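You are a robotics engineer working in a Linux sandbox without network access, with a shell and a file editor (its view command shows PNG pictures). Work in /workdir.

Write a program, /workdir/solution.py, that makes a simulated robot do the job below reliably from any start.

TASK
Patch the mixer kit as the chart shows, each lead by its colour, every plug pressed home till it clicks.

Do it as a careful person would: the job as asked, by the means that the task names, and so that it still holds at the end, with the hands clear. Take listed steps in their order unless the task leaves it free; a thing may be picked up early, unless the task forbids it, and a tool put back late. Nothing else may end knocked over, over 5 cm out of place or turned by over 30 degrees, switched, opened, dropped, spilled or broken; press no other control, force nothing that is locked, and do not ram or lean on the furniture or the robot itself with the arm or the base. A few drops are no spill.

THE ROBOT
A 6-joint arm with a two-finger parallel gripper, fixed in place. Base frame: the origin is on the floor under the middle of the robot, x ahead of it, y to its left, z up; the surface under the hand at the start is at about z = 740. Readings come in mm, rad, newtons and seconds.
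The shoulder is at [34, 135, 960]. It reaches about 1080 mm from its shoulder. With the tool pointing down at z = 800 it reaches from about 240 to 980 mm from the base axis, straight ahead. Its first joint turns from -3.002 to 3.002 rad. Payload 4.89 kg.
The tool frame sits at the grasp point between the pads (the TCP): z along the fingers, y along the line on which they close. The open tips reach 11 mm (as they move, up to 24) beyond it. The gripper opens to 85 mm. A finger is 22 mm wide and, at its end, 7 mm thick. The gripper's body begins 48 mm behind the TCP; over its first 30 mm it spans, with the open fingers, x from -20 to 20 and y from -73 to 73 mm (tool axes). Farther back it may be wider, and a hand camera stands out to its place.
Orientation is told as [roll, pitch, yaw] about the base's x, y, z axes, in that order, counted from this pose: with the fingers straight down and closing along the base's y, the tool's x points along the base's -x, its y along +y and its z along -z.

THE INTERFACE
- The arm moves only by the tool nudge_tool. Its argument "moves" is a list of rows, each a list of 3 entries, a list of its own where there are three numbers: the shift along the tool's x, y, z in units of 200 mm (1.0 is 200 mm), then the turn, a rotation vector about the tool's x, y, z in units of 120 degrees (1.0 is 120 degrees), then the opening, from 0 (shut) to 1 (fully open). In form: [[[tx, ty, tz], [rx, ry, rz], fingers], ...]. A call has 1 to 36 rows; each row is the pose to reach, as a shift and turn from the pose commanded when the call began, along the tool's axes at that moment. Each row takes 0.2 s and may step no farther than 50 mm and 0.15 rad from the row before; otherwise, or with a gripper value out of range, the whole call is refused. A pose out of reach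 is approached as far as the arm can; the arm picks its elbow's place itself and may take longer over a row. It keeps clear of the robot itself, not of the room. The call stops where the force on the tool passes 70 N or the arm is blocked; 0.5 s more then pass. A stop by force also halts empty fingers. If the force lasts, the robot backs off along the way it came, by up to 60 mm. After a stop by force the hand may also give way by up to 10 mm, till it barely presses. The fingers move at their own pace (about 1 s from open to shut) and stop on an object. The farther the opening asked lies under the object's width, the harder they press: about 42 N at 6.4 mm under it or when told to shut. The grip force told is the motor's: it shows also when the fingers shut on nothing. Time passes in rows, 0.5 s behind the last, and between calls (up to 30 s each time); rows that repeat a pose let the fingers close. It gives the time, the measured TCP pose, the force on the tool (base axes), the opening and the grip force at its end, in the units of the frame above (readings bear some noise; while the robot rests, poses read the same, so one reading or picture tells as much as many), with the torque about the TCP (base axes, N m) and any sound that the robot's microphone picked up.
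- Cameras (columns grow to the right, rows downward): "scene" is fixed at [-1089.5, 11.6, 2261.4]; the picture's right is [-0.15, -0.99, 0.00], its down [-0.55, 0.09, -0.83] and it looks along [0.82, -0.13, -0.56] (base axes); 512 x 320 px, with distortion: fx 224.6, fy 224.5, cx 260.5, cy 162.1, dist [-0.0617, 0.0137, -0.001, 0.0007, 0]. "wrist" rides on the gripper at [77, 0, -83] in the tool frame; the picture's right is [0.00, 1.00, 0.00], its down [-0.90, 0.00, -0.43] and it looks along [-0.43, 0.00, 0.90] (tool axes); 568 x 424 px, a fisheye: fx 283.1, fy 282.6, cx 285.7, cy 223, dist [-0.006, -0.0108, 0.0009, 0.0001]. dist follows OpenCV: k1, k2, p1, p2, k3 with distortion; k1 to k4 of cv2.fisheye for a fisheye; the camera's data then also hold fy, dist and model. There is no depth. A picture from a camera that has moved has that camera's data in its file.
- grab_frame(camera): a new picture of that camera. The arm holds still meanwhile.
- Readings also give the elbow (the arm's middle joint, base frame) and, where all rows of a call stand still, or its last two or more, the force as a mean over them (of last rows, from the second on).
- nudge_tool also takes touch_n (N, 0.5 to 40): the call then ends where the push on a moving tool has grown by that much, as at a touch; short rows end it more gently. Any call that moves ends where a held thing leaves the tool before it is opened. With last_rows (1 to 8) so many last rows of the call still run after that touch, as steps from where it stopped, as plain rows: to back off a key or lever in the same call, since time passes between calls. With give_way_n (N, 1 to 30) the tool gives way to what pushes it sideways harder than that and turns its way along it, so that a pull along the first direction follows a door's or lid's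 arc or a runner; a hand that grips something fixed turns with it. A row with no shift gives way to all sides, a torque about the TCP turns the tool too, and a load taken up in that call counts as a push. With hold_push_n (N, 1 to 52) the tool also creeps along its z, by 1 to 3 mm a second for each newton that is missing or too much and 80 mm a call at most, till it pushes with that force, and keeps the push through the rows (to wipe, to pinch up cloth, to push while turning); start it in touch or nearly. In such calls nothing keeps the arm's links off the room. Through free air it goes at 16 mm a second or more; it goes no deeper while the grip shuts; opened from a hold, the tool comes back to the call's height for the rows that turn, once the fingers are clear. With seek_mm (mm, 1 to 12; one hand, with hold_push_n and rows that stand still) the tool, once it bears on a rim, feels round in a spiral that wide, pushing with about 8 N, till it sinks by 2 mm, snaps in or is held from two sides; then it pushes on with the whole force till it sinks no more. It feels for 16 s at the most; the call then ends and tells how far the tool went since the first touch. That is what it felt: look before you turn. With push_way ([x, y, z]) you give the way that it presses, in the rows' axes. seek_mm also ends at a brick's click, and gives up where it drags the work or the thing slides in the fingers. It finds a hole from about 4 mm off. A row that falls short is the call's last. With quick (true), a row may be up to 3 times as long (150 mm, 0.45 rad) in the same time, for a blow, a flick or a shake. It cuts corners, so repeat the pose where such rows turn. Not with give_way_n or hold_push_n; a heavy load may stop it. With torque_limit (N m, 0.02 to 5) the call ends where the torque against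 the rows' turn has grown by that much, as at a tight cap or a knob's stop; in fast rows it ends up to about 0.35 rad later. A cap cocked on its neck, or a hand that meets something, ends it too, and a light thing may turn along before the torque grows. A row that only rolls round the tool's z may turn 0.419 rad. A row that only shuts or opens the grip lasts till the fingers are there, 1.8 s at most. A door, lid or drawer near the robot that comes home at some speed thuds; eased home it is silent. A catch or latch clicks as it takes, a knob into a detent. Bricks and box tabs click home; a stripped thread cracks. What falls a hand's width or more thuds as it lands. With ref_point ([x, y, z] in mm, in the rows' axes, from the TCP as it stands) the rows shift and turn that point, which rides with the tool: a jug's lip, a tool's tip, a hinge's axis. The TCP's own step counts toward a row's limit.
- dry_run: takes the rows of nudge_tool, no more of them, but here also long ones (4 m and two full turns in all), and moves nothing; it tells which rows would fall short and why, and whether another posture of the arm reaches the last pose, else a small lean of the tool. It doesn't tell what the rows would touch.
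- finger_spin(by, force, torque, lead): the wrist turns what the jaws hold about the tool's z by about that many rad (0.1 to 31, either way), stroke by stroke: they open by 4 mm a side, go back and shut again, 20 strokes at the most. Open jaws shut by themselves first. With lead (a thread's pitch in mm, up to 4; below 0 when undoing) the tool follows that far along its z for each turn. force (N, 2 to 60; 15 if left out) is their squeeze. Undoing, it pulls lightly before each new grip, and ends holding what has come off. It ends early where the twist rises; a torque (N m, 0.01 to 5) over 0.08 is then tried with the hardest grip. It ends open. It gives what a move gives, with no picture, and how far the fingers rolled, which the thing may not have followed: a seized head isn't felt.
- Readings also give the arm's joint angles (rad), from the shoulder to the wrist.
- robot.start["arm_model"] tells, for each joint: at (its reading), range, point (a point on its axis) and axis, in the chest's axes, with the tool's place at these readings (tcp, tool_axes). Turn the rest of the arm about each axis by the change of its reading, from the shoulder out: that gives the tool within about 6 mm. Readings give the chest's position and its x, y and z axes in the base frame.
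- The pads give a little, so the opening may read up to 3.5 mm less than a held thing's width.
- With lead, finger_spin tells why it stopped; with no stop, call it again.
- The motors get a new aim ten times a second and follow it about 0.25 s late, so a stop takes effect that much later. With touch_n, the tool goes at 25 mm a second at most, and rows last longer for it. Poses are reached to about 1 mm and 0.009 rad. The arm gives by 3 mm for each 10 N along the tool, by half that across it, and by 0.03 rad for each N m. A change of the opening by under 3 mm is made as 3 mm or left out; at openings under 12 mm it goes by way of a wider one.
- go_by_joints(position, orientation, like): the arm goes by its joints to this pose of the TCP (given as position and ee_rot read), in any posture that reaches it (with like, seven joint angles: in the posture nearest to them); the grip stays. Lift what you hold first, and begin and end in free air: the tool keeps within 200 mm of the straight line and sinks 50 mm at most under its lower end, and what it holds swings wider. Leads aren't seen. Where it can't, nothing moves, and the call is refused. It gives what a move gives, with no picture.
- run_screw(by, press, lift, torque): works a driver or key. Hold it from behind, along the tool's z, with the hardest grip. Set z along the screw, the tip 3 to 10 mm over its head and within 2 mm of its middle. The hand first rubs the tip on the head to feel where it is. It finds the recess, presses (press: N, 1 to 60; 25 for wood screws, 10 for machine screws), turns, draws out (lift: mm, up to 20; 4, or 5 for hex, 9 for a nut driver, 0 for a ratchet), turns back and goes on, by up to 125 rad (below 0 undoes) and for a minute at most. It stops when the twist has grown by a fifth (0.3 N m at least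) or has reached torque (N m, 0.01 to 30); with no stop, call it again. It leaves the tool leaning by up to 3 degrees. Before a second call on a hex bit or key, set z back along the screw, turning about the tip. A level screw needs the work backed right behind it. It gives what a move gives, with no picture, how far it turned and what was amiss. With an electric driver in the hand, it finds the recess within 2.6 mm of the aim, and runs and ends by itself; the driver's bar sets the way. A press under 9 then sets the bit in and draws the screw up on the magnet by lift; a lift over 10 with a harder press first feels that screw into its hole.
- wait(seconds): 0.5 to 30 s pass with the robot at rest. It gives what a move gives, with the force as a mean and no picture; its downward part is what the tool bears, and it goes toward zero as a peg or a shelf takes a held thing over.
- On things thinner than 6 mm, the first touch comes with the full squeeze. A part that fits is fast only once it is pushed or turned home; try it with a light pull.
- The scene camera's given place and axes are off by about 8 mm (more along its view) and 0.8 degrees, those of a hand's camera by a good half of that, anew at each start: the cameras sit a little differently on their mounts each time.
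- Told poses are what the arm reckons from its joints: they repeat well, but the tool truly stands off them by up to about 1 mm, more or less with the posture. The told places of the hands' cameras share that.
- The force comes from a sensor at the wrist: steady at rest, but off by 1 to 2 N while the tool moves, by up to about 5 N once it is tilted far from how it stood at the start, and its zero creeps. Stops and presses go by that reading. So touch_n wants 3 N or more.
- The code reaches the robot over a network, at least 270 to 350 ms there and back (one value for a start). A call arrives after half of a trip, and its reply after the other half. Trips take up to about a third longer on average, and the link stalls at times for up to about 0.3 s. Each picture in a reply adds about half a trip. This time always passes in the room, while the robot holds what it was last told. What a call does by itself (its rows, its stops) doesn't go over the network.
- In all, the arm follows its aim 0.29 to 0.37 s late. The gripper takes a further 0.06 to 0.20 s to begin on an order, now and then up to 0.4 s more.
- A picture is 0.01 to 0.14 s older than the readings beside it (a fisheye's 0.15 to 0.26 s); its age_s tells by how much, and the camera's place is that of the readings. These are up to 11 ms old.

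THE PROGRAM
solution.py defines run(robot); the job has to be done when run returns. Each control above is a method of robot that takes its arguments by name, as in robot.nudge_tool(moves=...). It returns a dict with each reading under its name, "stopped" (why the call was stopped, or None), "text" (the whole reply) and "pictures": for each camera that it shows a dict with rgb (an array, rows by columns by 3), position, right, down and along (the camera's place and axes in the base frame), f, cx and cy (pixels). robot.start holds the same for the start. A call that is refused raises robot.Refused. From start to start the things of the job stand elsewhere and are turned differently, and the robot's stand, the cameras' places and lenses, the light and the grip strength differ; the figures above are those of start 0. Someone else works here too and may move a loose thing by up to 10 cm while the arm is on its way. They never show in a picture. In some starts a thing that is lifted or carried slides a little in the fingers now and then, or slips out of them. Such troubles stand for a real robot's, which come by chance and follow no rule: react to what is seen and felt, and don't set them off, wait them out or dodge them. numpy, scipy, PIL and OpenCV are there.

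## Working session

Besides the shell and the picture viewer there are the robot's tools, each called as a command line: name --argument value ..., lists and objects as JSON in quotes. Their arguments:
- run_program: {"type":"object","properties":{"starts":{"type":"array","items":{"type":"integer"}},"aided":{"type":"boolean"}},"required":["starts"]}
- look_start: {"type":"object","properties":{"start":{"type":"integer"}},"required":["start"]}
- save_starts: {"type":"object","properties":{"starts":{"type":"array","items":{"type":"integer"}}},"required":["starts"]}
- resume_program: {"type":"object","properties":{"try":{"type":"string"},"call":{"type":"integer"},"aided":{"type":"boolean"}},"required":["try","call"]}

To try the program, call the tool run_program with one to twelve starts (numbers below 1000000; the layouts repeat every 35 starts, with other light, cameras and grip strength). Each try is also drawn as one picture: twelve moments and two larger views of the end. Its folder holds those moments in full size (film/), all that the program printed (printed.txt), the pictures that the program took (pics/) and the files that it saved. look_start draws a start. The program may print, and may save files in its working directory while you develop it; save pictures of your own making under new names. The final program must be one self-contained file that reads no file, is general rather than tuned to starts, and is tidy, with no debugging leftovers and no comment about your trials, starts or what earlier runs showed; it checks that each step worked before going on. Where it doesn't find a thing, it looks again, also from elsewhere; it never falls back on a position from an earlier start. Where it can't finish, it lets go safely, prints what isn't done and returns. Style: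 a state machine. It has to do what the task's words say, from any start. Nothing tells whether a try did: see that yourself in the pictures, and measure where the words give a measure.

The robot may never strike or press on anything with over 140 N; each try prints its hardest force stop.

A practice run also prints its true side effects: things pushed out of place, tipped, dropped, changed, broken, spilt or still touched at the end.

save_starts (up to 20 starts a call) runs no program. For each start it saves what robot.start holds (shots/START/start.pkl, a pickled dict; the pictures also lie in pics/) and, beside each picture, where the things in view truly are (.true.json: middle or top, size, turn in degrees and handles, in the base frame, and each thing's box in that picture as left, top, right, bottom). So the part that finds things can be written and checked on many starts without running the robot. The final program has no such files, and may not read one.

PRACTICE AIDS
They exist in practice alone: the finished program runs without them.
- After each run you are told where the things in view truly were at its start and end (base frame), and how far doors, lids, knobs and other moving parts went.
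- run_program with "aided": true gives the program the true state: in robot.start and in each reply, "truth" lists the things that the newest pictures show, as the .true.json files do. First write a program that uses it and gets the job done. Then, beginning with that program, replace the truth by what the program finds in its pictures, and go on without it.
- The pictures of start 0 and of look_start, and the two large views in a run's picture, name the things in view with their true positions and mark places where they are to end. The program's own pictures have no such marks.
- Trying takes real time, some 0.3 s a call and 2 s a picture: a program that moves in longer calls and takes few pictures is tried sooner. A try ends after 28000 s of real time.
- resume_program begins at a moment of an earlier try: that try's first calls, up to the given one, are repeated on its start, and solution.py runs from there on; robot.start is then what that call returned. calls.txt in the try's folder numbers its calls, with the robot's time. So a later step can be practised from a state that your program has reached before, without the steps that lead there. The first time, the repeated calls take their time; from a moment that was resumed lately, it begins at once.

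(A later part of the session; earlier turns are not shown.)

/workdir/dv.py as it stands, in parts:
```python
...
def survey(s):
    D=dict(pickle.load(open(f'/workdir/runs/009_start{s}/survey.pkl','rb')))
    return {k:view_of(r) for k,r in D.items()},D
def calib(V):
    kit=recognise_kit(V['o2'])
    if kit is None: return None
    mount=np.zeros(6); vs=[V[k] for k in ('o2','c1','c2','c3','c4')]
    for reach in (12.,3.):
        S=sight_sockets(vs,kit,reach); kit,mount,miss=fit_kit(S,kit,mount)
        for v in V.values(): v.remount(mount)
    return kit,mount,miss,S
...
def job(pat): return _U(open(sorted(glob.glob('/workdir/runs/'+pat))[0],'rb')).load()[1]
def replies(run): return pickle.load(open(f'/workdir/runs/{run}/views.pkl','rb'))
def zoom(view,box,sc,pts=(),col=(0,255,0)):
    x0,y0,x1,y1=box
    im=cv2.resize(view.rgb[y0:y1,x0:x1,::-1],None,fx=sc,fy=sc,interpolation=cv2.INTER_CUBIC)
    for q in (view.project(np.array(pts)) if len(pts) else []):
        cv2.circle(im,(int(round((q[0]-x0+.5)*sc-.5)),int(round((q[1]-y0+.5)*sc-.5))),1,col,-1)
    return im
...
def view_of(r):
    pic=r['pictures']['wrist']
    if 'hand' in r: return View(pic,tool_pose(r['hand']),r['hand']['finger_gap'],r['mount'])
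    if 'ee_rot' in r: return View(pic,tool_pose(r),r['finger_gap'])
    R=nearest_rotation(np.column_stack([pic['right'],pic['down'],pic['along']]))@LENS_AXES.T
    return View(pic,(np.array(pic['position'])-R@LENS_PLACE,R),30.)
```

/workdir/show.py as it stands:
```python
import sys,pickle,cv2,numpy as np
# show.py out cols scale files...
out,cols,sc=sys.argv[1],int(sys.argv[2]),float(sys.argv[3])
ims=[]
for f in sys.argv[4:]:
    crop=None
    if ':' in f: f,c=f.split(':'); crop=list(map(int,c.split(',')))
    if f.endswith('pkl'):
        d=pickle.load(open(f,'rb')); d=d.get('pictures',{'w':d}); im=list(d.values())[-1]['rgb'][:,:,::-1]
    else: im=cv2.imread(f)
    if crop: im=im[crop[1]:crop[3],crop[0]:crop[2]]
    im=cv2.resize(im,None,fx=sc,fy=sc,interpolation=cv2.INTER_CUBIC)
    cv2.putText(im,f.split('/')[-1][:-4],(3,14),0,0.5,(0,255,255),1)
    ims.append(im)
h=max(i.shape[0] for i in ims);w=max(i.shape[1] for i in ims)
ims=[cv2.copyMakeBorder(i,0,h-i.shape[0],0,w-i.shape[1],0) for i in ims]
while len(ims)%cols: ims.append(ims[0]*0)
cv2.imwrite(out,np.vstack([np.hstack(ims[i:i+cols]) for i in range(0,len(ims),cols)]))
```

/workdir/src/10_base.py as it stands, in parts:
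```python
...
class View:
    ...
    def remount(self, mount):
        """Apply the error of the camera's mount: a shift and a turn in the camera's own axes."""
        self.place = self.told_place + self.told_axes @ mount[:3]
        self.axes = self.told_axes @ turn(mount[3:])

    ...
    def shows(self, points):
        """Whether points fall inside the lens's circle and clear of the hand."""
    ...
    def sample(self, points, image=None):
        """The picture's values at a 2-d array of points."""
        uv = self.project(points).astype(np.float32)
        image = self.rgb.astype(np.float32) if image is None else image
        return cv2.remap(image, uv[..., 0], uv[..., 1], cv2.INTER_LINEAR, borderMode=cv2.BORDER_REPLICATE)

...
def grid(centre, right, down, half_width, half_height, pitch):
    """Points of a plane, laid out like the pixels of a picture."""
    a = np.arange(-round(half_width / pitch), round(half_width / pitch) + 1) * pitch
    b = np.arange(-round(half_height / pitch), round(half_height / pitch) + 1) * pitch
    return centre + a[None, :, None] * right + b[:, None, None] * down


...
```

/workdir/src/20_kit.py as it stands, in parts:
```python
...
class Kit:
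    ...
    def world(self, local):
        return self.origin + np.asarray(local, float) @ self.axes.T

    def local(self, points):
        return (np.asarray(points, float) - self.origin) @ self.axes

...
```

```bash
cd /workdir && cat > lg.sh <<'E'
#!/bin/bash
# compact log
sed -E 's/^[0-9]+s //; s/ +/ /g; s/\[ /[/g; s/ \]/]/g; s/ ang \[[^]]*\] z [0-9.]+//; s/inhand err\(way,across,top\)/ih/; s/true yaw [-0-9.]+ //; s/\.00//g' runs/$1/log.txt | cut -c1-${2:-150}
E
chmod +x lg.sh; ./lg.sh 019_start30
```

```text
#6 c12 kit [545.5 105.5 740.2 4.7] 0.35 36 base [105.8 -545.5 -0.2]
#9 c18 ===== green ROUTER
#10 c20 search [-170. 110.] [] []
#11 c22 search [500. 110.] [[513. 19.] [503. -20.]] [0.86 0.81]
#13 c26 measured 0.91 2 | err [-0.9 -0.6 0.3] tilt 90
#13 c26 grasp 60 31 False
#14 c30 gripped 14.80 38.90 | err [-0.8 -0.1 0.7] tilt 90
#14 c30 hang [307. -160. 0.] [-1. -0. 0.] 480 0
#14 c32 hover -90 14.80 [-1. 2. 1.3] None
#15 c34 aim [0. 0.] 0 0.82 | ih [0.6 -0.3 0.5] tilt 1
#15 c34 mouth True [0.4 0. 0.]
#15 c36 enter 5.81 [-2.6 -1.4 5.1]
#15 c37 push 14 9.88 [-0.4 0.3] [-3. -1.6 11.4] None
#15 c38 push 20 12.43 [-0.2 0.2] [-4.4 -1.9 17.2] snap
#16 c42 released False [-0.6 2.1 1.3]
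#16 c42 ===== green NETWORK
#17 c44 search [307. -160.] [[379. -146.]] [2.57]
#19 c48 measured 0.92 2 | err [-1.2 1. 0.2] tilt 88
#19 c48 grasp 50 31 False
#20 c51 TOUCHED [0.2 -0. 2.1] [2. -2.4 0.]
#20 c53 gripped 14.80 39.40 | err [-1.4 1. -0.3] tilt 88
#20 c54 hover -90 14.80 [-0.8 3.1 2.] None
#21 c56 aim [0.5 0.] -2.18 0.68 | ih [1.1 -0.4 1.] tilt 1
#21 c56 mouth True [0.2 0.1 0.3]
#21 c58 enter 4.34 [-3.8 -4.8 6.5]
#21 c59 push 14 7.59 [-0.5 0.8] [-4.9 1.1 12.2] None
#21 c60 push 20 12.82 [-0.5 0.8] [-5.7 0.8 16.2] snap
#22 c64 released False [-1.2 2.9 1.4]
#22 c64 ===== black ENCODER
#23 c66 search [495. 28.] [[437. 73.] [490. 21.]] [1.79 1.64]
#25 c70 measured 0.90 2 | err [0.2 0. -0.9] tilt 90
#25 c70 grasp 55 36 False
#26 c74 gripped 19.90 38.90 | err [0.3 0.4 0.2] tilt 90
#26 c74 hang [221. -160. 0.] [-1. -0. 0.] 480 0
#26 c76 hover -90 19.90 [-1.1 2.9 1.1] None
#27 c78 aim [0.3 0.1] 1.49 0.76 | ih [0.5 -0.6 0.2] tilt 5
#27 c78 mouth True [0.3 0.1 0.1]
#27 c80 enter 2.26 [-3.1 -1. 0.5]
#27 c81 push 14 4.17 [-0.3 0.] [-5.2 -2.8 12.2] None
#27 c82 push 20 8.59 [-0.1 0.1] [-6.2 -3.4 16.3] snap
#28 c86 released False [-0.8 2.5 0.9]
#28 c86 ===== black PROGRAM
#29 c88 search [221. -160.] [[192. -67.]] []
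#30 c90 search [160. -120.] [[192. -69.]] []
#31 c92 search [450. -110.] [[187. -68.] [185. -352.]] []
#32 c94 search [160. 110.] [[193. -70.]] []
#33 c96 search [-130. -110.] [] []
#34 c98 search [500. 110.] [] []
#35 c100 search [-170. 110.] [] []
#36 c102 search [660. 60.] [[821. -144.]] [4.03]
#38 c106 measured 0.58 2
#38 c106 ===== black PROGRAM
#39 c108 search [821. -144.] [[826. 120.] [826. -329.]] [3.05 3.84]
#41 c112 measured 0.56 2 | err [118.6 -536.4 225.9] tilt 0
#41 c112 ===== black PROGRAM
#42 c114 search [660. 60.] [[821. -142.]] [4.03]
#44 c118 measured 0.56 2
#44 c118 ===== black PROGRAM
#45 c120 search [821. -142.] [[827. 122.]] [3.05]
#47 c124 measured 0.53 2 | err [120.4 -540.4 217.8] tilt 0
#47 c124 ===== black PROGRAM
#48 c126 search [660. 60.] [[821. -145.]] [4.03]
#50 c130 measured 0.51 2
#50 c130 ===== black PROGRAM
#51 c132 search [821. -145.] [[826. 119.]] [3.05]
#53 c136 measured 0.54 2 | err [115. -536.2 227.] tilt 0
#53 c136 ===== black PROGRAM
#54 c138 search [660. 60.] [[821. -145.]] [4.03]
#56 c142 measured 0.54 2
#56 c142 ===== yellow CAMERA B
#57 c144 search [-141.4 202.9] [[-141. 203.] [-159. 163.]] [1.79 1.39]
#59 c148 measured 0.97 2 | err [-0.8 1. 0.3] tilt 90
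#59 c148 grasp 60 30 False
#60 c152 gripped 14.40 38.70 | err [-0.6 1.3 0.2] tilt 90
#60 c152 hang [55. -185. 0.] [-1. -0. 0.] 480 0.25
#60 c154 hover -180 14.40 [-0.3 -0.3 0.6] None
#61 c156 aim [0.2 0.1] 1.78 0.72 | ih [1. 0.3 0.4] tilt 2
#61 c156 mouth False [0. 0. 0.]
#61 c158 enter -4.24 [-0.4 0.5 2.2]
#61 c158 MISSED 1
#62 c161 aim [0.1 0.1] 1.43 0.71 | ih [0.7 0.2 -0.1] tilt 1
#62 c161 mouth False [0. 0. 0.]
#62 c163 enter -4.22 [0.2 0.7 2.6]
#62 c164 SEEK 4.60 [0.8 0.2 -4.6] stopped in row 3: it sank and bears again, or is held from two sides; the commanded pose is now the measured one
#62 c165 push 14 5.25 [0.9 -0.1] [0.3 -3. 13.7] None
#62 c166 push 20 5.63 [0.9 0.1] [-0. -4. 19.2] None
#62 c167 push 26 6.59 [0.8 0.9] [-0.1 -4.5 25.1] None
#62 c168 push 26 6.74 [0.4 0.8] [-1.2 -2.2 24.5] None
#62 c169 push 32 7.70 [-0.9 0.7] [-4.2 -4.5 32.4] None
#62 c170 push 38 7.72 [-0.9 0.9] [-3.5 -5.6 37.] None
#62 c171 push 44 11.70 [-0.9 0.9] [-3. -6.4 41.2] None
#62 c172 WITHDRAW 14.40 [-0.1 -0.2 0.]
#62 c172 PUT BACK True
#62 c172 hang [80. -190. 7.] [0. 0. 1.] 480 0
#62 c175 let go 13.90 stopped in row 5: the force on the tool changed by as much as was asked; the commanded pose now lies on the row's line, as far a
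#63 c179 laid
#63 c179 ===== yellow CAMERA B
#64 c181 search [50.6 -130.4] [[64. -126.] [-68. -201.]] [0.65 24.22]
#66 c185 measured 0.96 2 | err [0.6 0.8 0.4] tilt 90
#66 c185 grasp 60 30 False
#67 c189 gripped 14.40 39.10 | err [0.7 1.4 0.2] tilt 90
#67 c189 hang [55. -185. 0.] [-1. -0. 0.] 480 0
#67 c191 hover -180 14.40 [-0.5 0. 0.1] None
#68 c193 aim [-0.8 0.] 0 0.74 | ih [0.2 0.4 0.1] tilt 0
#68 c193 mouth True [0. -0.1 0.]
#68 c195 enter 4.15 [-0.1 0.5 0.1]
#68 c196 push 14 9.89 [-0.6 0.4] [-3.2 -0.5 10.6] snap
#69 c200 released True [-0.4 0.2 -0.3]
#69 c200 ===== yellow IN 3
#70 c202 search [55. -185.] [[48. 94.] [92. 95.]] []
#71 c204 search [160. -120.] [[152. -66.] [-60. 13.] [-40. -29.]] []
#72 c206 search [-130. -110.] [[149. -66.] [146. 86.] [-32. -28.] [115. 88.]] []
#73 c208 search [160. 110.] [[152. -66.] [35. 21.]] []
#74 c210 search [-170. 110.] [[69. 15.] [-32. -41.]] []
#75 c212 search [450. -110.] [] []
#76 c214 search [-330. 60.] [] []
#77 c216 search [500. 110.] [] []
#78 c218 search [660. 60.] [] []
#78 c218 NOT FOUND | [79. -0. 55.] t0 [152. -67. 7.] t90
#78 c218 ===== yellow IN 3
#79 c220 search [68.6 15.1] [[154. -66.]] []
#80 c222 search [160. 110.] [[152. -66.] [33. 23.]] []
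#81 c224 search [160. -120.] [[152. -66.] [-60. 14.]] []
#82 c226 search [-130. -110.] [[149. -66.] [146. 85.] [-33. -27.] [133. 89.]] []
#83 c228 search [-170. 110.] [[68. 15.] [-32. -40.]] []
#84 c230 search [-330. 60.] [] []
#85 c232 search [450. -110.] [] []
#86 c234 search [500. 110.] [] []
#87 c236 search [660. 60.] [] []
#87 c236 NOT FOUND | [79. -0. 55.] t0 [152. -67. 7.] t90
#87 c236 ===== red CAMERA A
#88 c238 search [-138. 85.] [[-137. 41.] [-140. 85.]] [0.67 0.78]
#90 c242 measured 0.95 2 | err [-0.2 0.7 0.3] tilt 90
#90 c242 grasp 60 30 False
#91 c246 gripped 14.40 38.90 | err [-0.2 1. 0.2] tilt 90
#91 c246 hang [-25. -185. 0.] [-1. -0. 0.] 480 0
#91 c248 hover -180 13.90 [-0.5 0. 0.2] None
#92 c250 aim [0.2 0.1] 2.18 0.64 | ih [0.8 -0. 0.4] tilt 3
#92 c250 mouth False [0. 0. 0.]
#92 c252 enter 1.68 [0.3 -0.3 1.6]
#92 c253 push 14 2.76 [0.5 -0.] [3.7 -3. 13.3] None
#92 c254 push 20 5.16 [0.8 0.2] [2. -4.2 17.2] None
#92 c255 push 26 9.51 [0.9 0.2] [2.2 -5.4 22.6] snap
#93 c259 released False [-0.7 0.1 0.1]
#93 c259 ===== red IN 2
#94 c261 search [-25. -185.] [[113. -182.]] [1.94]
#96 c265 measured 0.92 2 | err [-0.5 0.5 0.3] tilt 90
#96 c265 grasp 55 30 False
#97 c269 gripped 14.40 38.70 | err [-0.5 1.1 0.2] tilt 90
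#97 c270 hover -180 14.40 [-0.6 0.1 0.5] None
#98 c272 aim [-0.2 0.1] 1.78 0.64 | ih [0.4 1.1 0.3] tilt 4
#98 c272 mouth False [0. 0. 0.]
#98 c274 enter 3.80 [-0.2 0.3 0.1]
#98 c275 push 14 8.88 [0.1 -0.1] [-0.1 -3. 10.9] snap
#99 c279 released True [-0.2 0. 0.4]
#99 c279 ===== blue CAMERA C
#100 c281 search [-144. -53.] [[-145. -53.] [-145. -9.]] [1.49 1.47]
#102 c285 measured 0.94 2 | err [-0.7 0.9 -0.] tilt 90
#102 c285 grasp 60 30 False
#103 c289 gripped 14.40 38.40 | err [-0.5 1. 0.2] tilt 90
#103 c289 hang [135. -185. 0.] [-1. -0. 0.] 480 0
#103 c291 hover -90 14.40 [-1.5 2.7 0.8] None
#104 c293 aim [-0.1 0.1] 0.74 0.79 | ih [0.1 -0.2 0.5] tilt 1
#104 c293 mouth True [0.3 0.2 0.3]
#104 c295 enter 3.80 [-3.1 -1.6 0.]
#104 c296 push 14 6.23 [-0.5 0.3] [-6. -3.3 13.1] None
#104 c297 push 20 10.27 [-0.6 0.3] [-6.6 -3.6 16.4] snap
#105 c301 released False [-1.1 2.5 0.9]
#105 c301 ===== blue IN 1
#106 c303 search [135. -185.] [[27. -110.]] [1.94]
#108 c307 measured 0.90 2 | err [-0.6 -0.2 0.2] tilt 90
#108 c307 grasp 55 26 False
#109 c311 gripped 14.40 38.90 | err [-0.4 -0.2 0.2] tilt 90
#109 c312 hover -180 14.40 [-0.1 0.2 0.4] None
#110 c314 aim [0.7 0.3] 4.30 0.78 | ih [1.3 0.3 -0.6] tilt 4
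#110 c314 mouth True [-0.1 -0.6 -0.1]
#110 c316 enter 2.98 [-0. 0.9 -0.9]
#110 c317 push 14 4.94 [-0.1 0.7] [-0. -1.4 13.3] None
#110 c318 push 20 9.48 [-0.1 0.8] [-0.2 -1.9 16.9] snap
#111 c322 released False [-0.2 0. 0.6]
```

```bash
cd /workdir && python show.py v/a.png 4 1 runs/019_start30/snap*.png
```

```text
(no output)
```

View /workdir/v/a.png

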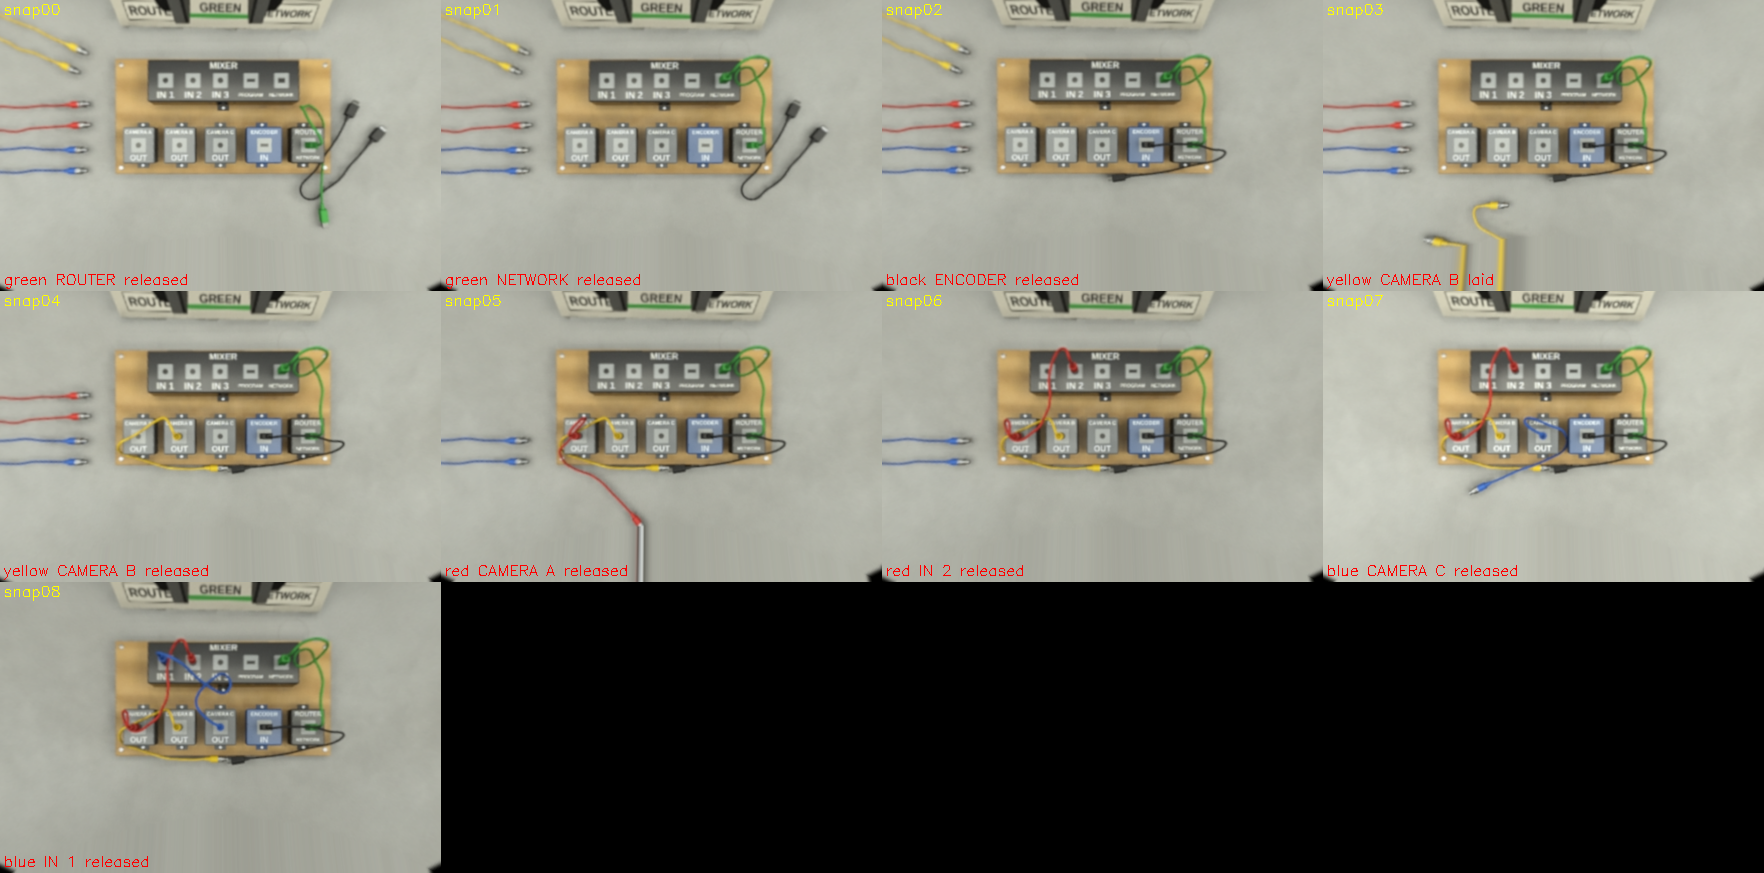

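```bash
cd /workdir && ./lg.sh 019_start0 130 | grep -v -E "search|measured 0.[0-5]| push|mouth True" | uniq -f2 | cut -d' ' -f1,3-; python - <<'E'
exec(open('/workdir/dv.py').read())
R=replies('019_start30')
cv2.imwrite('/workdir/v/b.png',np.hstack([zoom(view_of(R[i-1]),(130,90,440,400),1.5) for i in (61,62,92,98)]))
E
python show.py v/a.png 4 1 runs/019_start0/snap*.png
```

```text
#6 kit [416.1 495.6 740.3 5.5] 0.22 36 base [56.4 -644.7 -0.3]
#9 ===== green ROUTER
#13 measured 0.92 2 | err [-0.7 -0.4 0.9] tilt 90
#13 grasp 45 31 False
#14 gripped 14.80 41.70 | err [-0.8 -0.3 0.8] tilt 90
#14 hang [307. -185. 0.] [-1. -0. 0.] 480 0
#14 hover -90 15.10 [-0.1 -2.7 -0.8] None
#15 aim [-0.2 0.] -2.12 0.80 | ih [-0.1 0.8 -1.4] tilt 0
#15 enter 3.75 [1.7 1.8 -5.9]
#16 released False [-0.6 -2.4 -0.6]
#16 ===== green NETWORK
#19 measured 0.92 2 | err [0.1 -1. 0.5] tilt 90
#19 grasp 55 31 False
#20 gripped 14.80 41.80 | err [-0. -0.9 0.7] tilt 90
#20 hover -90 14.80 [-0.8 -2.2 -0.5] None
#21 aim [-0.7 -0.1] -3.55 0.80 | ih [-0.6 -0.2 -1.5] tilt 1
#21 enter 5.44 [0.8 -2.6 4.6]
#22 released False [-0.8 -1.4 -0.4]
#22 ===== black ENCODER
#25 measured 0.96 2 | err [-0.5 -0.5 -1.] tilt 90
#25 grasp 15 36 True
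#26 gripped 19.90 42.20 | err [-1. -0.4 0.3] tilt 90
#26 hang [246. -190. 6.] [0. 0. 1.] 480 0.60
#26 let go 19.90 stopped in row 4: the force on the tool changed by as much as was asked; the commanded pose now lies on the r
#27 laid
#27 ===== black ENCODER
#30 measured 0.88 2 | err [-0. 0.1 -1.] tilt 90
#30 grasp 60 36 False
#31 gripped 19.90 42 | err [-0.3 0.1 -1.4] tilt 90
#31 hang [221. -185. 0.] [-1. -0. 0.] 480 0
#31 hover -90 19.90 [-0.1 -1.2 -0.6] None
#32 aim [0.9 0.] 5.73 0.84 | ih [1.1 0.4 1.] tilt 4
#32 enter 2.12 [1.7 -2.1 0.4]
#33 released False [0.1 -1.8 -0.5]
#33 ===== black PROGRAM
#38 measured 0.76 2 | err [0.1 0. -1.2] tilt 79
#38 grasp 45 32 False
#39 gripped 23.20 42 | err [-0. 0.1 -1.1] tilt 79
#39 let go 23.20 None
#40 laid
#40 ===== black PROGRAM
#43 measured 0.77 2 | err [-0.3 -0.1 -1.2] tilt 80
#43 grasp 50 32 False
#44 gripped 23.20 41.90 | err [-0.2 0.2 -1.2] tilt 80
#44 let go 23.20 None
#45 laid
#45 ===== black PROGRAM
#48 measured 0.78 2 | err [0.2 -0.3 -1.7] tilt 80
#48 grasp 50 32 False
#49 gripped 23.20 41.80 | err [0.2 -0.1 -1.6] tilt 80
#49 let go 23.20 None
#50 laid
#50 ===== black PROGRAM
#53 measured 0.77 2 | err [-0.1 -1. -1.6] tilt 81
#53 grasp 50 32 False
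#54 gripped 23.20 41.80 | err [0.1 -0.8 -1.7] tilt 81
#54 let go 23.20 None
#55 laid
#55 ===== black PROGRAM
#58 measured 0.83 2 | err [0.2 -0.4 -0.8] tilt 81
#58 grasp 50 36 False
#59 gripped 23.20 41.20 | err [0.2 -0.4 -0.7] tilt 81
#59 let go 23.20 None
#60 laid
#60 ===== black PROGRAM
#63 measured 0.78 2 | err [-0.1 -0.3 -1.2] tilt 81
#63 grasp 50 32 False
#64 gripped 23.20 42 | err [-0. 0.1 -1.4] tilt 81
#64 let go 23.20 None
#65 laid
#65 ===== black PROGRAM
#68 measured 0.83 2 | err [-0.2 0.4 -1.2] tilt 81
#68 grasp 50 36 False
#69 gripped 23.20 41.70 | err [0. 0.6 -1.1] tilt 81
#69 let go 23.20 None
#70 laid
#70 ===== yellow CAMERA B
#73 measured 0.96 2 | err [-0.3 -0.3 -0.] tilt 90
#73 grasp 60 30 False
#74 gripped 14.30 42 | err [-0.3 -0.5 0.3] tilt 90
#74 hang [55. -185. 0.] [-1. -0. 0.] 480 0.60
#74 hover -180 14.30 [-0.5 -0.4 0.2] None
#75 aim [-0.2 -0.1] -0.34 0.78 | ih [-0.1 -1. -1.2] tilt 1
#75 mouth False [0. 0. 0.]
#75 enter 4.29 [0.1 1. -2.3]
#76 released False [-0.4 -0.8 3.]
#76 ===== yellow IN 3
#85 NOT FOUND | 
#85 ===== yellow IN 3
#94 NOT FOUND | [80. 0. 55.] t1 [215. -68. 7.] t92
#94 ===== red CAMERA A
#97 measured 0.95 2 | err [-0.6 0. -0.8] tilt 89
#97 grasp 60 30 False
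#98 gripped 14 42.30 | err [-0.4 -0.6 0.3] tilt 89
#98 hang [-25. -185. 0.] [-1. -0. 0.] 480 0.25
#98 hover -180 14.30 [-0.2 -0.7 0.] None
#99 aim [9.1 0.] -5.73 0.61 | ih [-0.4 -0.5 -0.9] tilt 39
#99 enter 7.19 [0.4 -0.1 0.]
#99 WITHDRAW 14.30 [-0.4 -0.7 -0.5]
#99 PUT BACK True
#99 hang [-0. -190. 7.] [0. 0. 1.] 480 0
#99 let go 14.30 stopped in row 4: the force on the tool changed by as much as was asked; the commanded pose now lies on the 
#100 laid
#100 ===== red CAMERA A
#103 measured 0.95 2 | err [-1.2 0.2 0.5] tilt 90
#103 grasp 60 30 False
#104 gripped 14.30 41.30 | err [-1.3 -0.2 0.3] tilt 90
#104 hang [-25. -185. 0.] [-1. -0. 0.] 480 0
#104 hover -180 14.30 [0.4 -0.6 0.1] None
#105 aim [0. 0.] 0 0.80 | ih [-0.3 -0.3 -0.9] tilt 1
#105 mouth False [0. 0. 0.]
#105 enter 5.11 [0.4 0.1 0.1]
#106 released False [0.5 -0.7 0.1]
#106 ===== red IN 2
#109 measured 0.85 2 | err [-0.6 -0.3 -0.5] tilt 90
#109 grasp 30 26 True
#110 TOUCHED [-0.2 0. 9.5] [-0.5 -0.6 1.4]
#110 gripped 0 31.90 | err [-0.4 -0.8 0.3] tilt 90
#110 let go 0 None
#111 laid
#111 ===== red IN 2
#114 measured 0.92 2 | err [-0.5 -1.1 -1.] tilt 90
#114 grasp 30 26 True
#115 TOUCHED [0. 0.4 9.5] [0.5 -0.4 1.5]
#115 gripped 0 32.30 | err [-0.6 -1.5 0.3] tilt 90
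#115 let go 0 None
#116 laid
#116 ===== red IN 2
#119 measured 0.92 2 | err [-0.1 -1.3 -0.9] tilt 90
#119 grasp 30 24 True
#120 TOUCHED [0.2 0.6 10.6] [-0.3 -0.8 1.6]
#120 gripped 0 31.60 | err [-0.5 -1.3 -1.1] tilt 90
#120 let go 0 None
#121 laid
#121 ===== red IN 2
#124 measured 0.95 2 | err [-0.3 -0.4 -1.2] tilt 90
#124 grasp 30 24 True
#125 TOUCHED [0.7 0.2 9.8] [0.1 -1. 2.1]
#125 gripped 0 32.10 | err [-0.6 -0.9 0.3] tilt 90
#125 let go 0 None
#126 laid
#126 ===== red IN 2
#129 measured 0.92 2 | err [-0.3 -0.1 -1.8] tilt 90
#129 grasp 30 26 True
#130 TOUCHED [-0.2 -0.2 11.2] [-0.7 -0.4 1.6]
#130 gripped 0 31.20 | err [-0.5 -0.5 -1.5] tilt 90
#130 let go 0 None
#131 laid
#131 ===== red IN 2
#134 measured 0.95 2 | err [-0.4 0.1 -1.7] tilt 90
#134 grasp 30 24 True
#135 TOUCHED [0.6 0.6 11.] [-0.8 -1.3 2.3]
#135 gripped 0 32.10 | err [-0.8 -0.4 -1.1] tilt 90
#135 let go 0 None
#136 laid
#136 ===== red IN 2
#139 measured 0.91 2 | err [-0.4 0.4 -1.3] tilt 90
#139 grasp 30 24 True
#140 TOUCHED [0.3 -0.1 10.6] [-0.3 -1. 1.1]
#140 gripped 0 32.30 | err [-0.9 -0.1 -1.1] tilt 90
#140 let go 0 None
#141 laid
#141 ===== blue CAMERA C
#144 measured 0.77 2 | err [-0.2 -0.5 0.3] tilt 90
#144 grasp -15 26 True
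#145 TOUCHED [-0.3 -0.3 6.1] [-1.6 -2. 0.6]
#145 gripped 0 31.90 | err [0.1 -0.8 0.3] tilt 90
#145 let go 0 None
#146 laid
#146 ===== blue CAMERA C
#149 measured 0.91 2 | err [-0.2 -0.7 -0.] tilt 90
#149 grasp -15 26 True
#150 TOUCHED [0.3 -0. 4.1] [-0.6 -1.7 -0.2]
#150 gripped 13.70 41.60 | err [0.1 -1. 0.3] tilt 90
#150 hang [160. -230. 7.] [0. 0. 1.] 480 0
#150 let go 12.90 stopped in row 5: the force on the tool changed by as much as was asked; the commanded pose now lies on the
#151 laid
#151 ===== blue CAMERA C
#154 measured 0.95 2 | err [-0.9 0.2 0.3] tilt 90
#154 grasp 30 30 True
#155 gripped 14.30 42.40 | err [-1.4 -0.1 -0.3] tilt 90
#155 hang [210. -190. 7.] [0. 0. 1.] 480 0
#155 let go 14.30 stopped in row 5: the force on the tool changed by as much as was asked; the commanded pose now lies on the
#156 laid
#156 ===== blue CAMERA C
#159 measured 0.97 2 | err [-0.5 0.3 -0.4] tilt 90
#159 grasp 60 30 False
#160 gripped 14.30 42.10 | err [-0.2 -0.2 0.3] tilt 90
#160 hang [135. -185. 0.] [-1. -0. 0.] 480 0
#160 hover -90 14.30 [-1.3 -2.2 -0.5] None
#161 aim [0.1 0.1] 1.78 0.76 | ih [-0.3 0.2 -1.2] tilt 1
#161 enter 3.96 [1.1 -2.2 0.8]
#162 released False [-0.8 -2. -0.5]
#162 ===== blue IN 1
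#165 measured 0.97 2 | err [-0.7 -0.3 0.5] tilt 90
#165 grasp 55 30 False
#166 gripped 14.30 41.80 | err [-0.7 -0.5 0.3] tilt 90
#166 hover -180 14.30 [0.1 -1. 0.5] None
#167 aim [0. 0.1] 0.34 0.82 | ih [-0.1 -0.9 -0.7] tilt 1
#167 enter 4.31 [0.9 -1.1 0.7]
#168 released False [0.1 -0.8 0.7]
```

View /workdir/v/a.png

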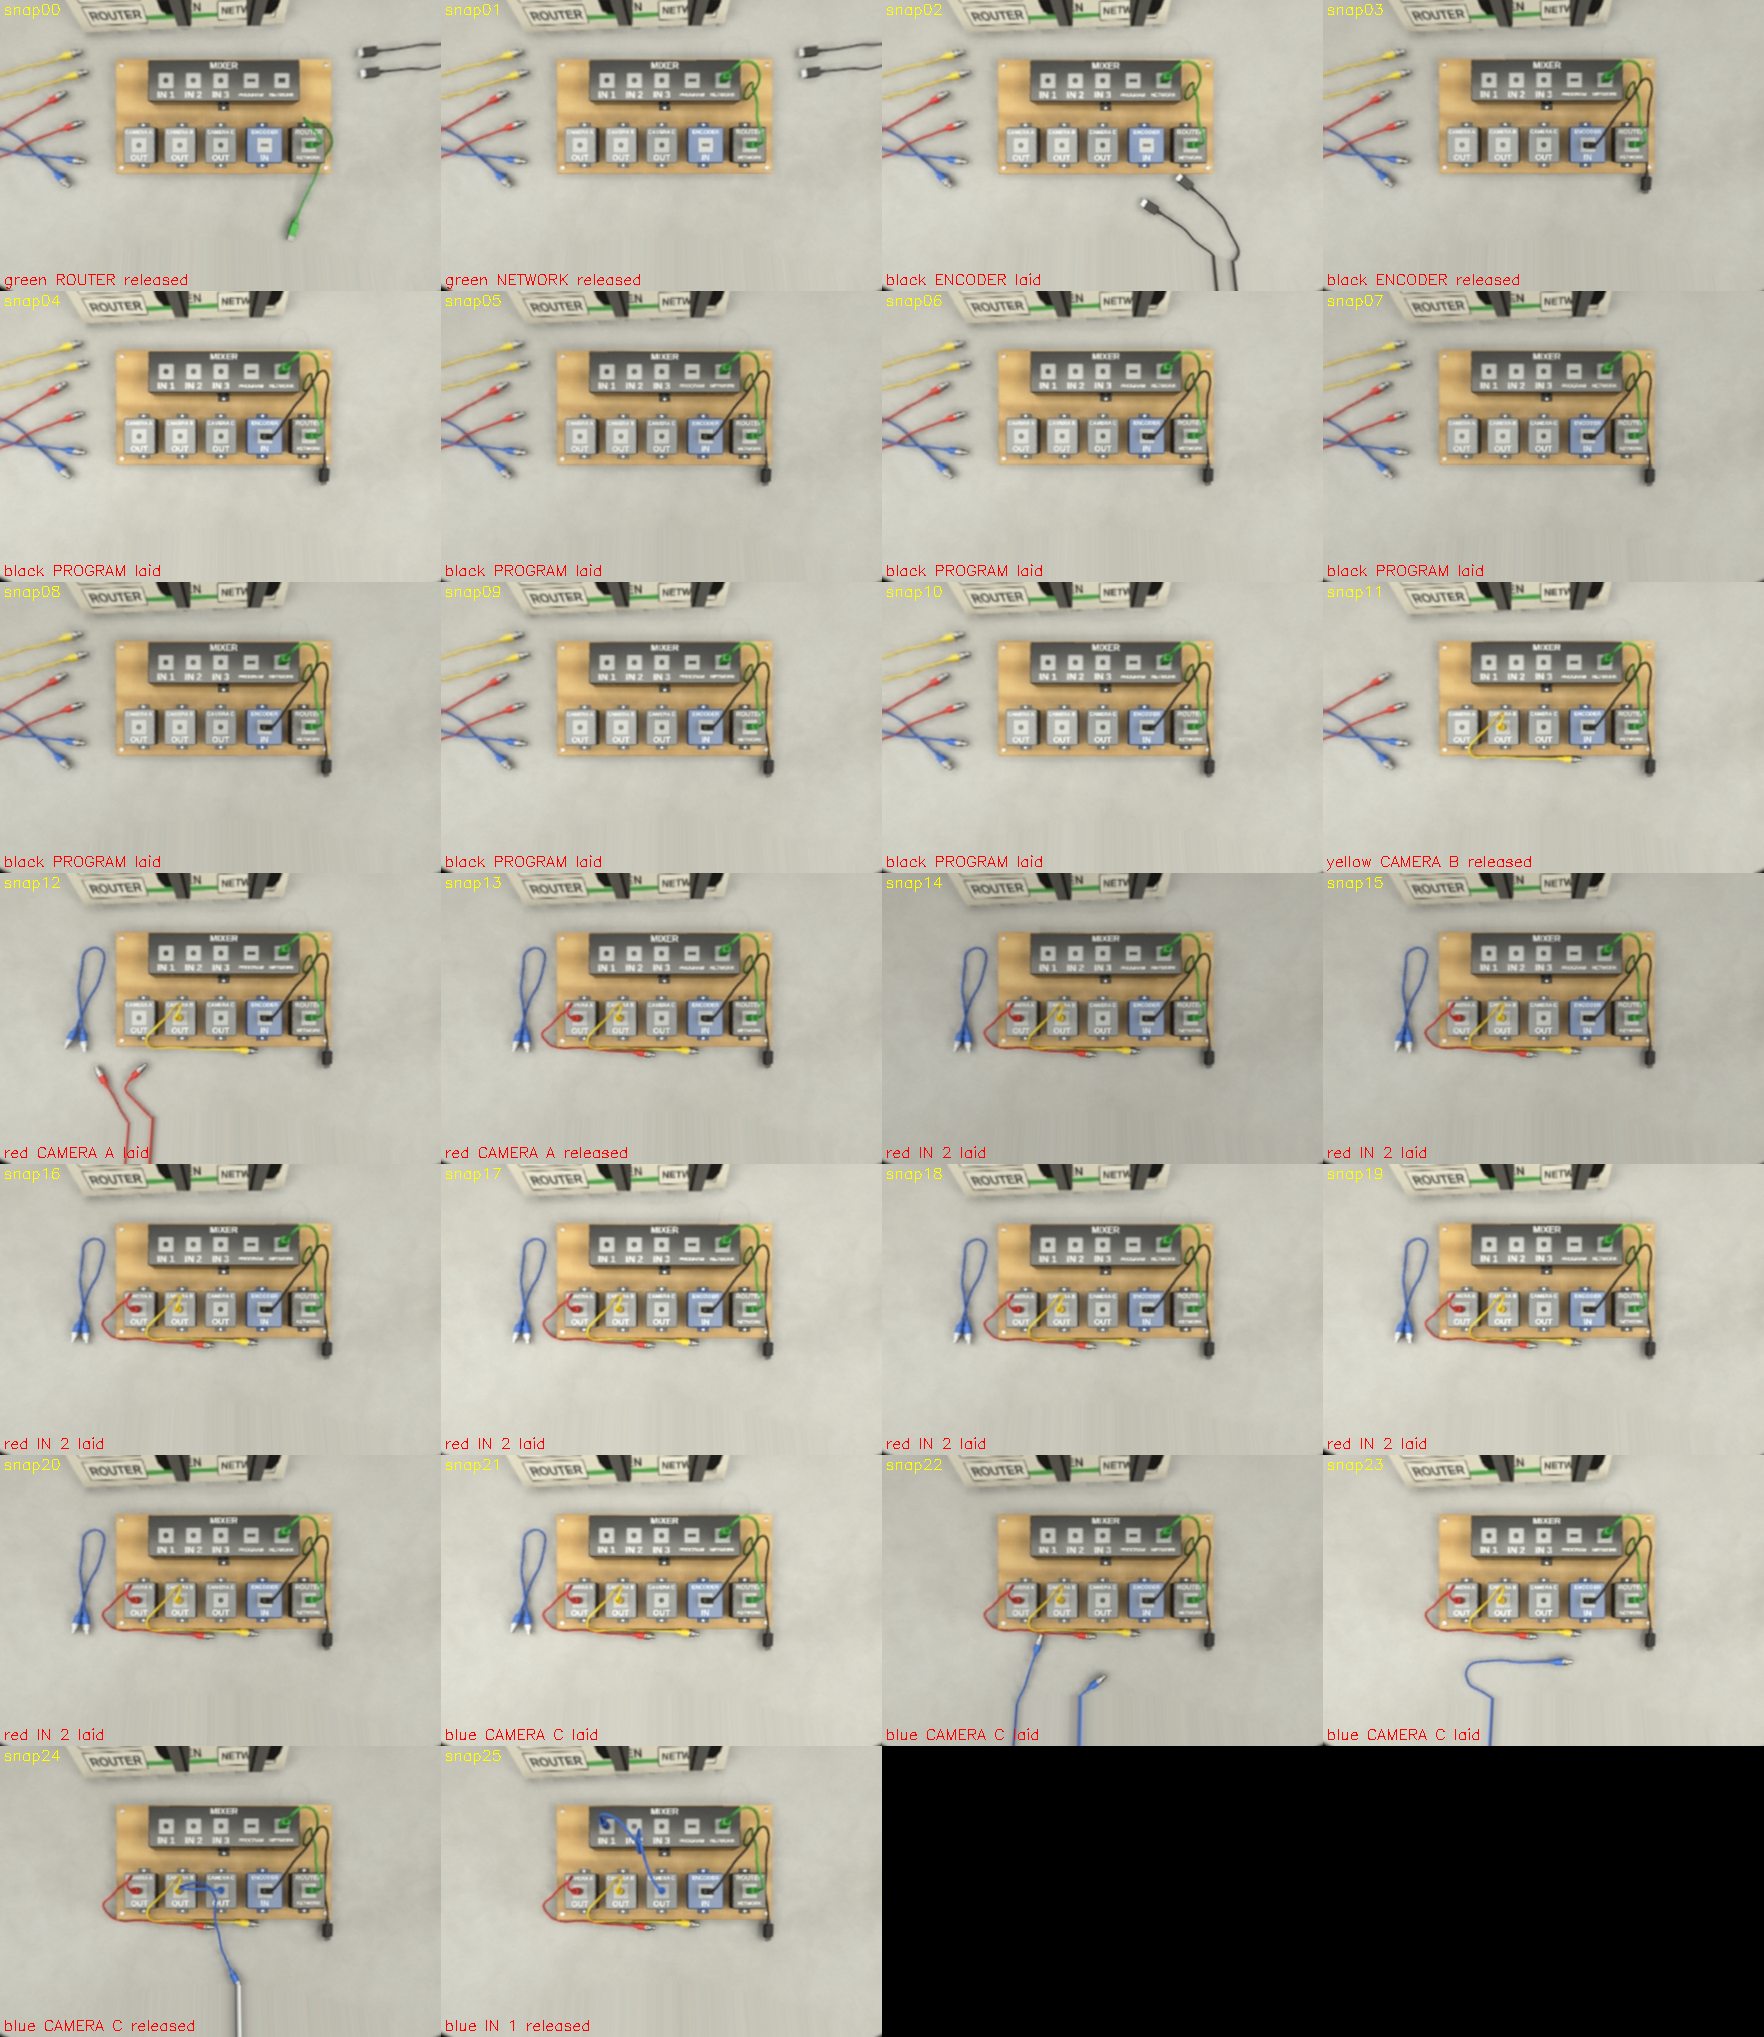

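View /workdir/v/b.png

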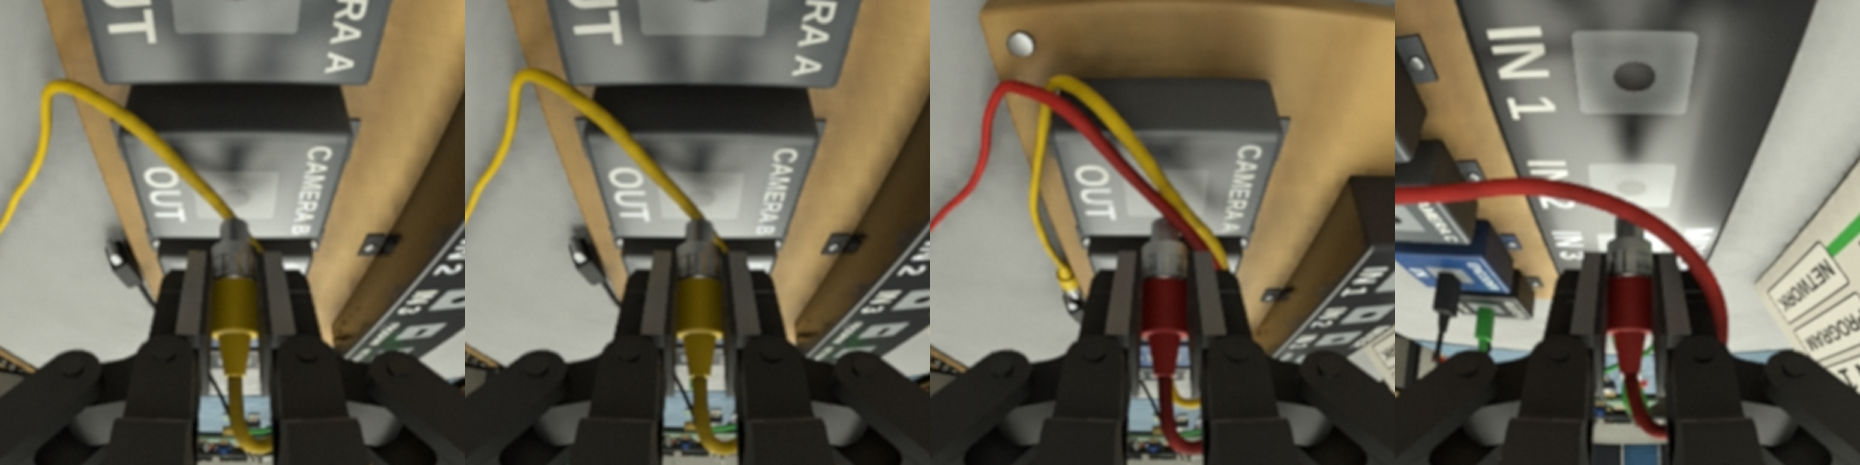

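```bash
cd /workdir
sed -n 38,44p runs/019_start30/calls.txt; cat > t2.py <<'E'
exec(open('dv.py').read())
ims=[]
for run,st,i in (('019_start30','st018*',(3,9,17)),('019_start0','st018*',(3,9,17))):
    R=replies(run); j=job(run+'/'+st); k=j.kit
    v=view_of(R[i[0]]); v.remount(j.hand.mount)
    g=grid(k.world([160,50,9]),k.u,-k.v,250,150,1.0); im=v.sample(g)
    hsv=cv2.cvtColor(im/255,cv2.COLOR_RGB2HSV); wood=(hsv[...,0]>20)&(hsv[...,0]<46)&(hsv[...,1]>0.3)&(hsv[...,2]>0.3)
    print('u',np.flatnonzero(wood[140:160].mean(0)>0.5)[[0,-1]]-250+160,'v',200-np.flatnonzero(wood[:,45:55].mean(1)>0.5)[[0,-1]],200-np.flatnonzero(wood[:,455:465].mean(1)>0.5)[[0,-1]], 200-np.flatnonzero(wood[:,205:215].mean(1)>0.5)[[0,-1]])
for s in (0,3,11,20,30,18):
    V,D=survey(s); k=calib(V)[0]
    g=grid(k.world([160,-50,0]),k.u,-k.v,750,520,2.5); acc=np.zeros(g.shape,np.float32)
    for t in ('L','R','o2','o1'):
        v=V[t]; m=v.shows(g); acc[m]=v.sample(g)[m]
    im=acc.astype(np.uint8)[:,:,::-1].copy(); b=k.local([0,0,740])
    cv2.circle(im,(int(300+(b[0]-160)/2.5),int(208-(b[1]+50)/2.5)),94,(0,0,255)); cv2.putText(im,f"{s} base {b[:2].round()}",(3,14),0,0.5,(0,255,255))
    for vv in (-250,): cv2.line(im,(0,int(208-(vv+50)/2.5)),(600,int(208-(vv+50)/2.5)),(255,0,255))
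    ims.append(im)
cv2.imwrite('v/a.png',np.vstack([np.hstack(ims[:3]),np.hstack(ims[3:])]))
E
python t2.py
```

```text
38 76.7 s nudge_tool
39 78.6 s nudge_tool
40 86.6 s nudge_tool
41 89.1 s nudge_tool
42 89.4 s grab_frame
43 92.0 s nudge_tool
44 92.3 s grab_frame
u [-60 390] v [180 -60] [180 -59] [ 89 -60]
u [-60 391] v [180 -60] [181 -59] [ 90 -60]
```

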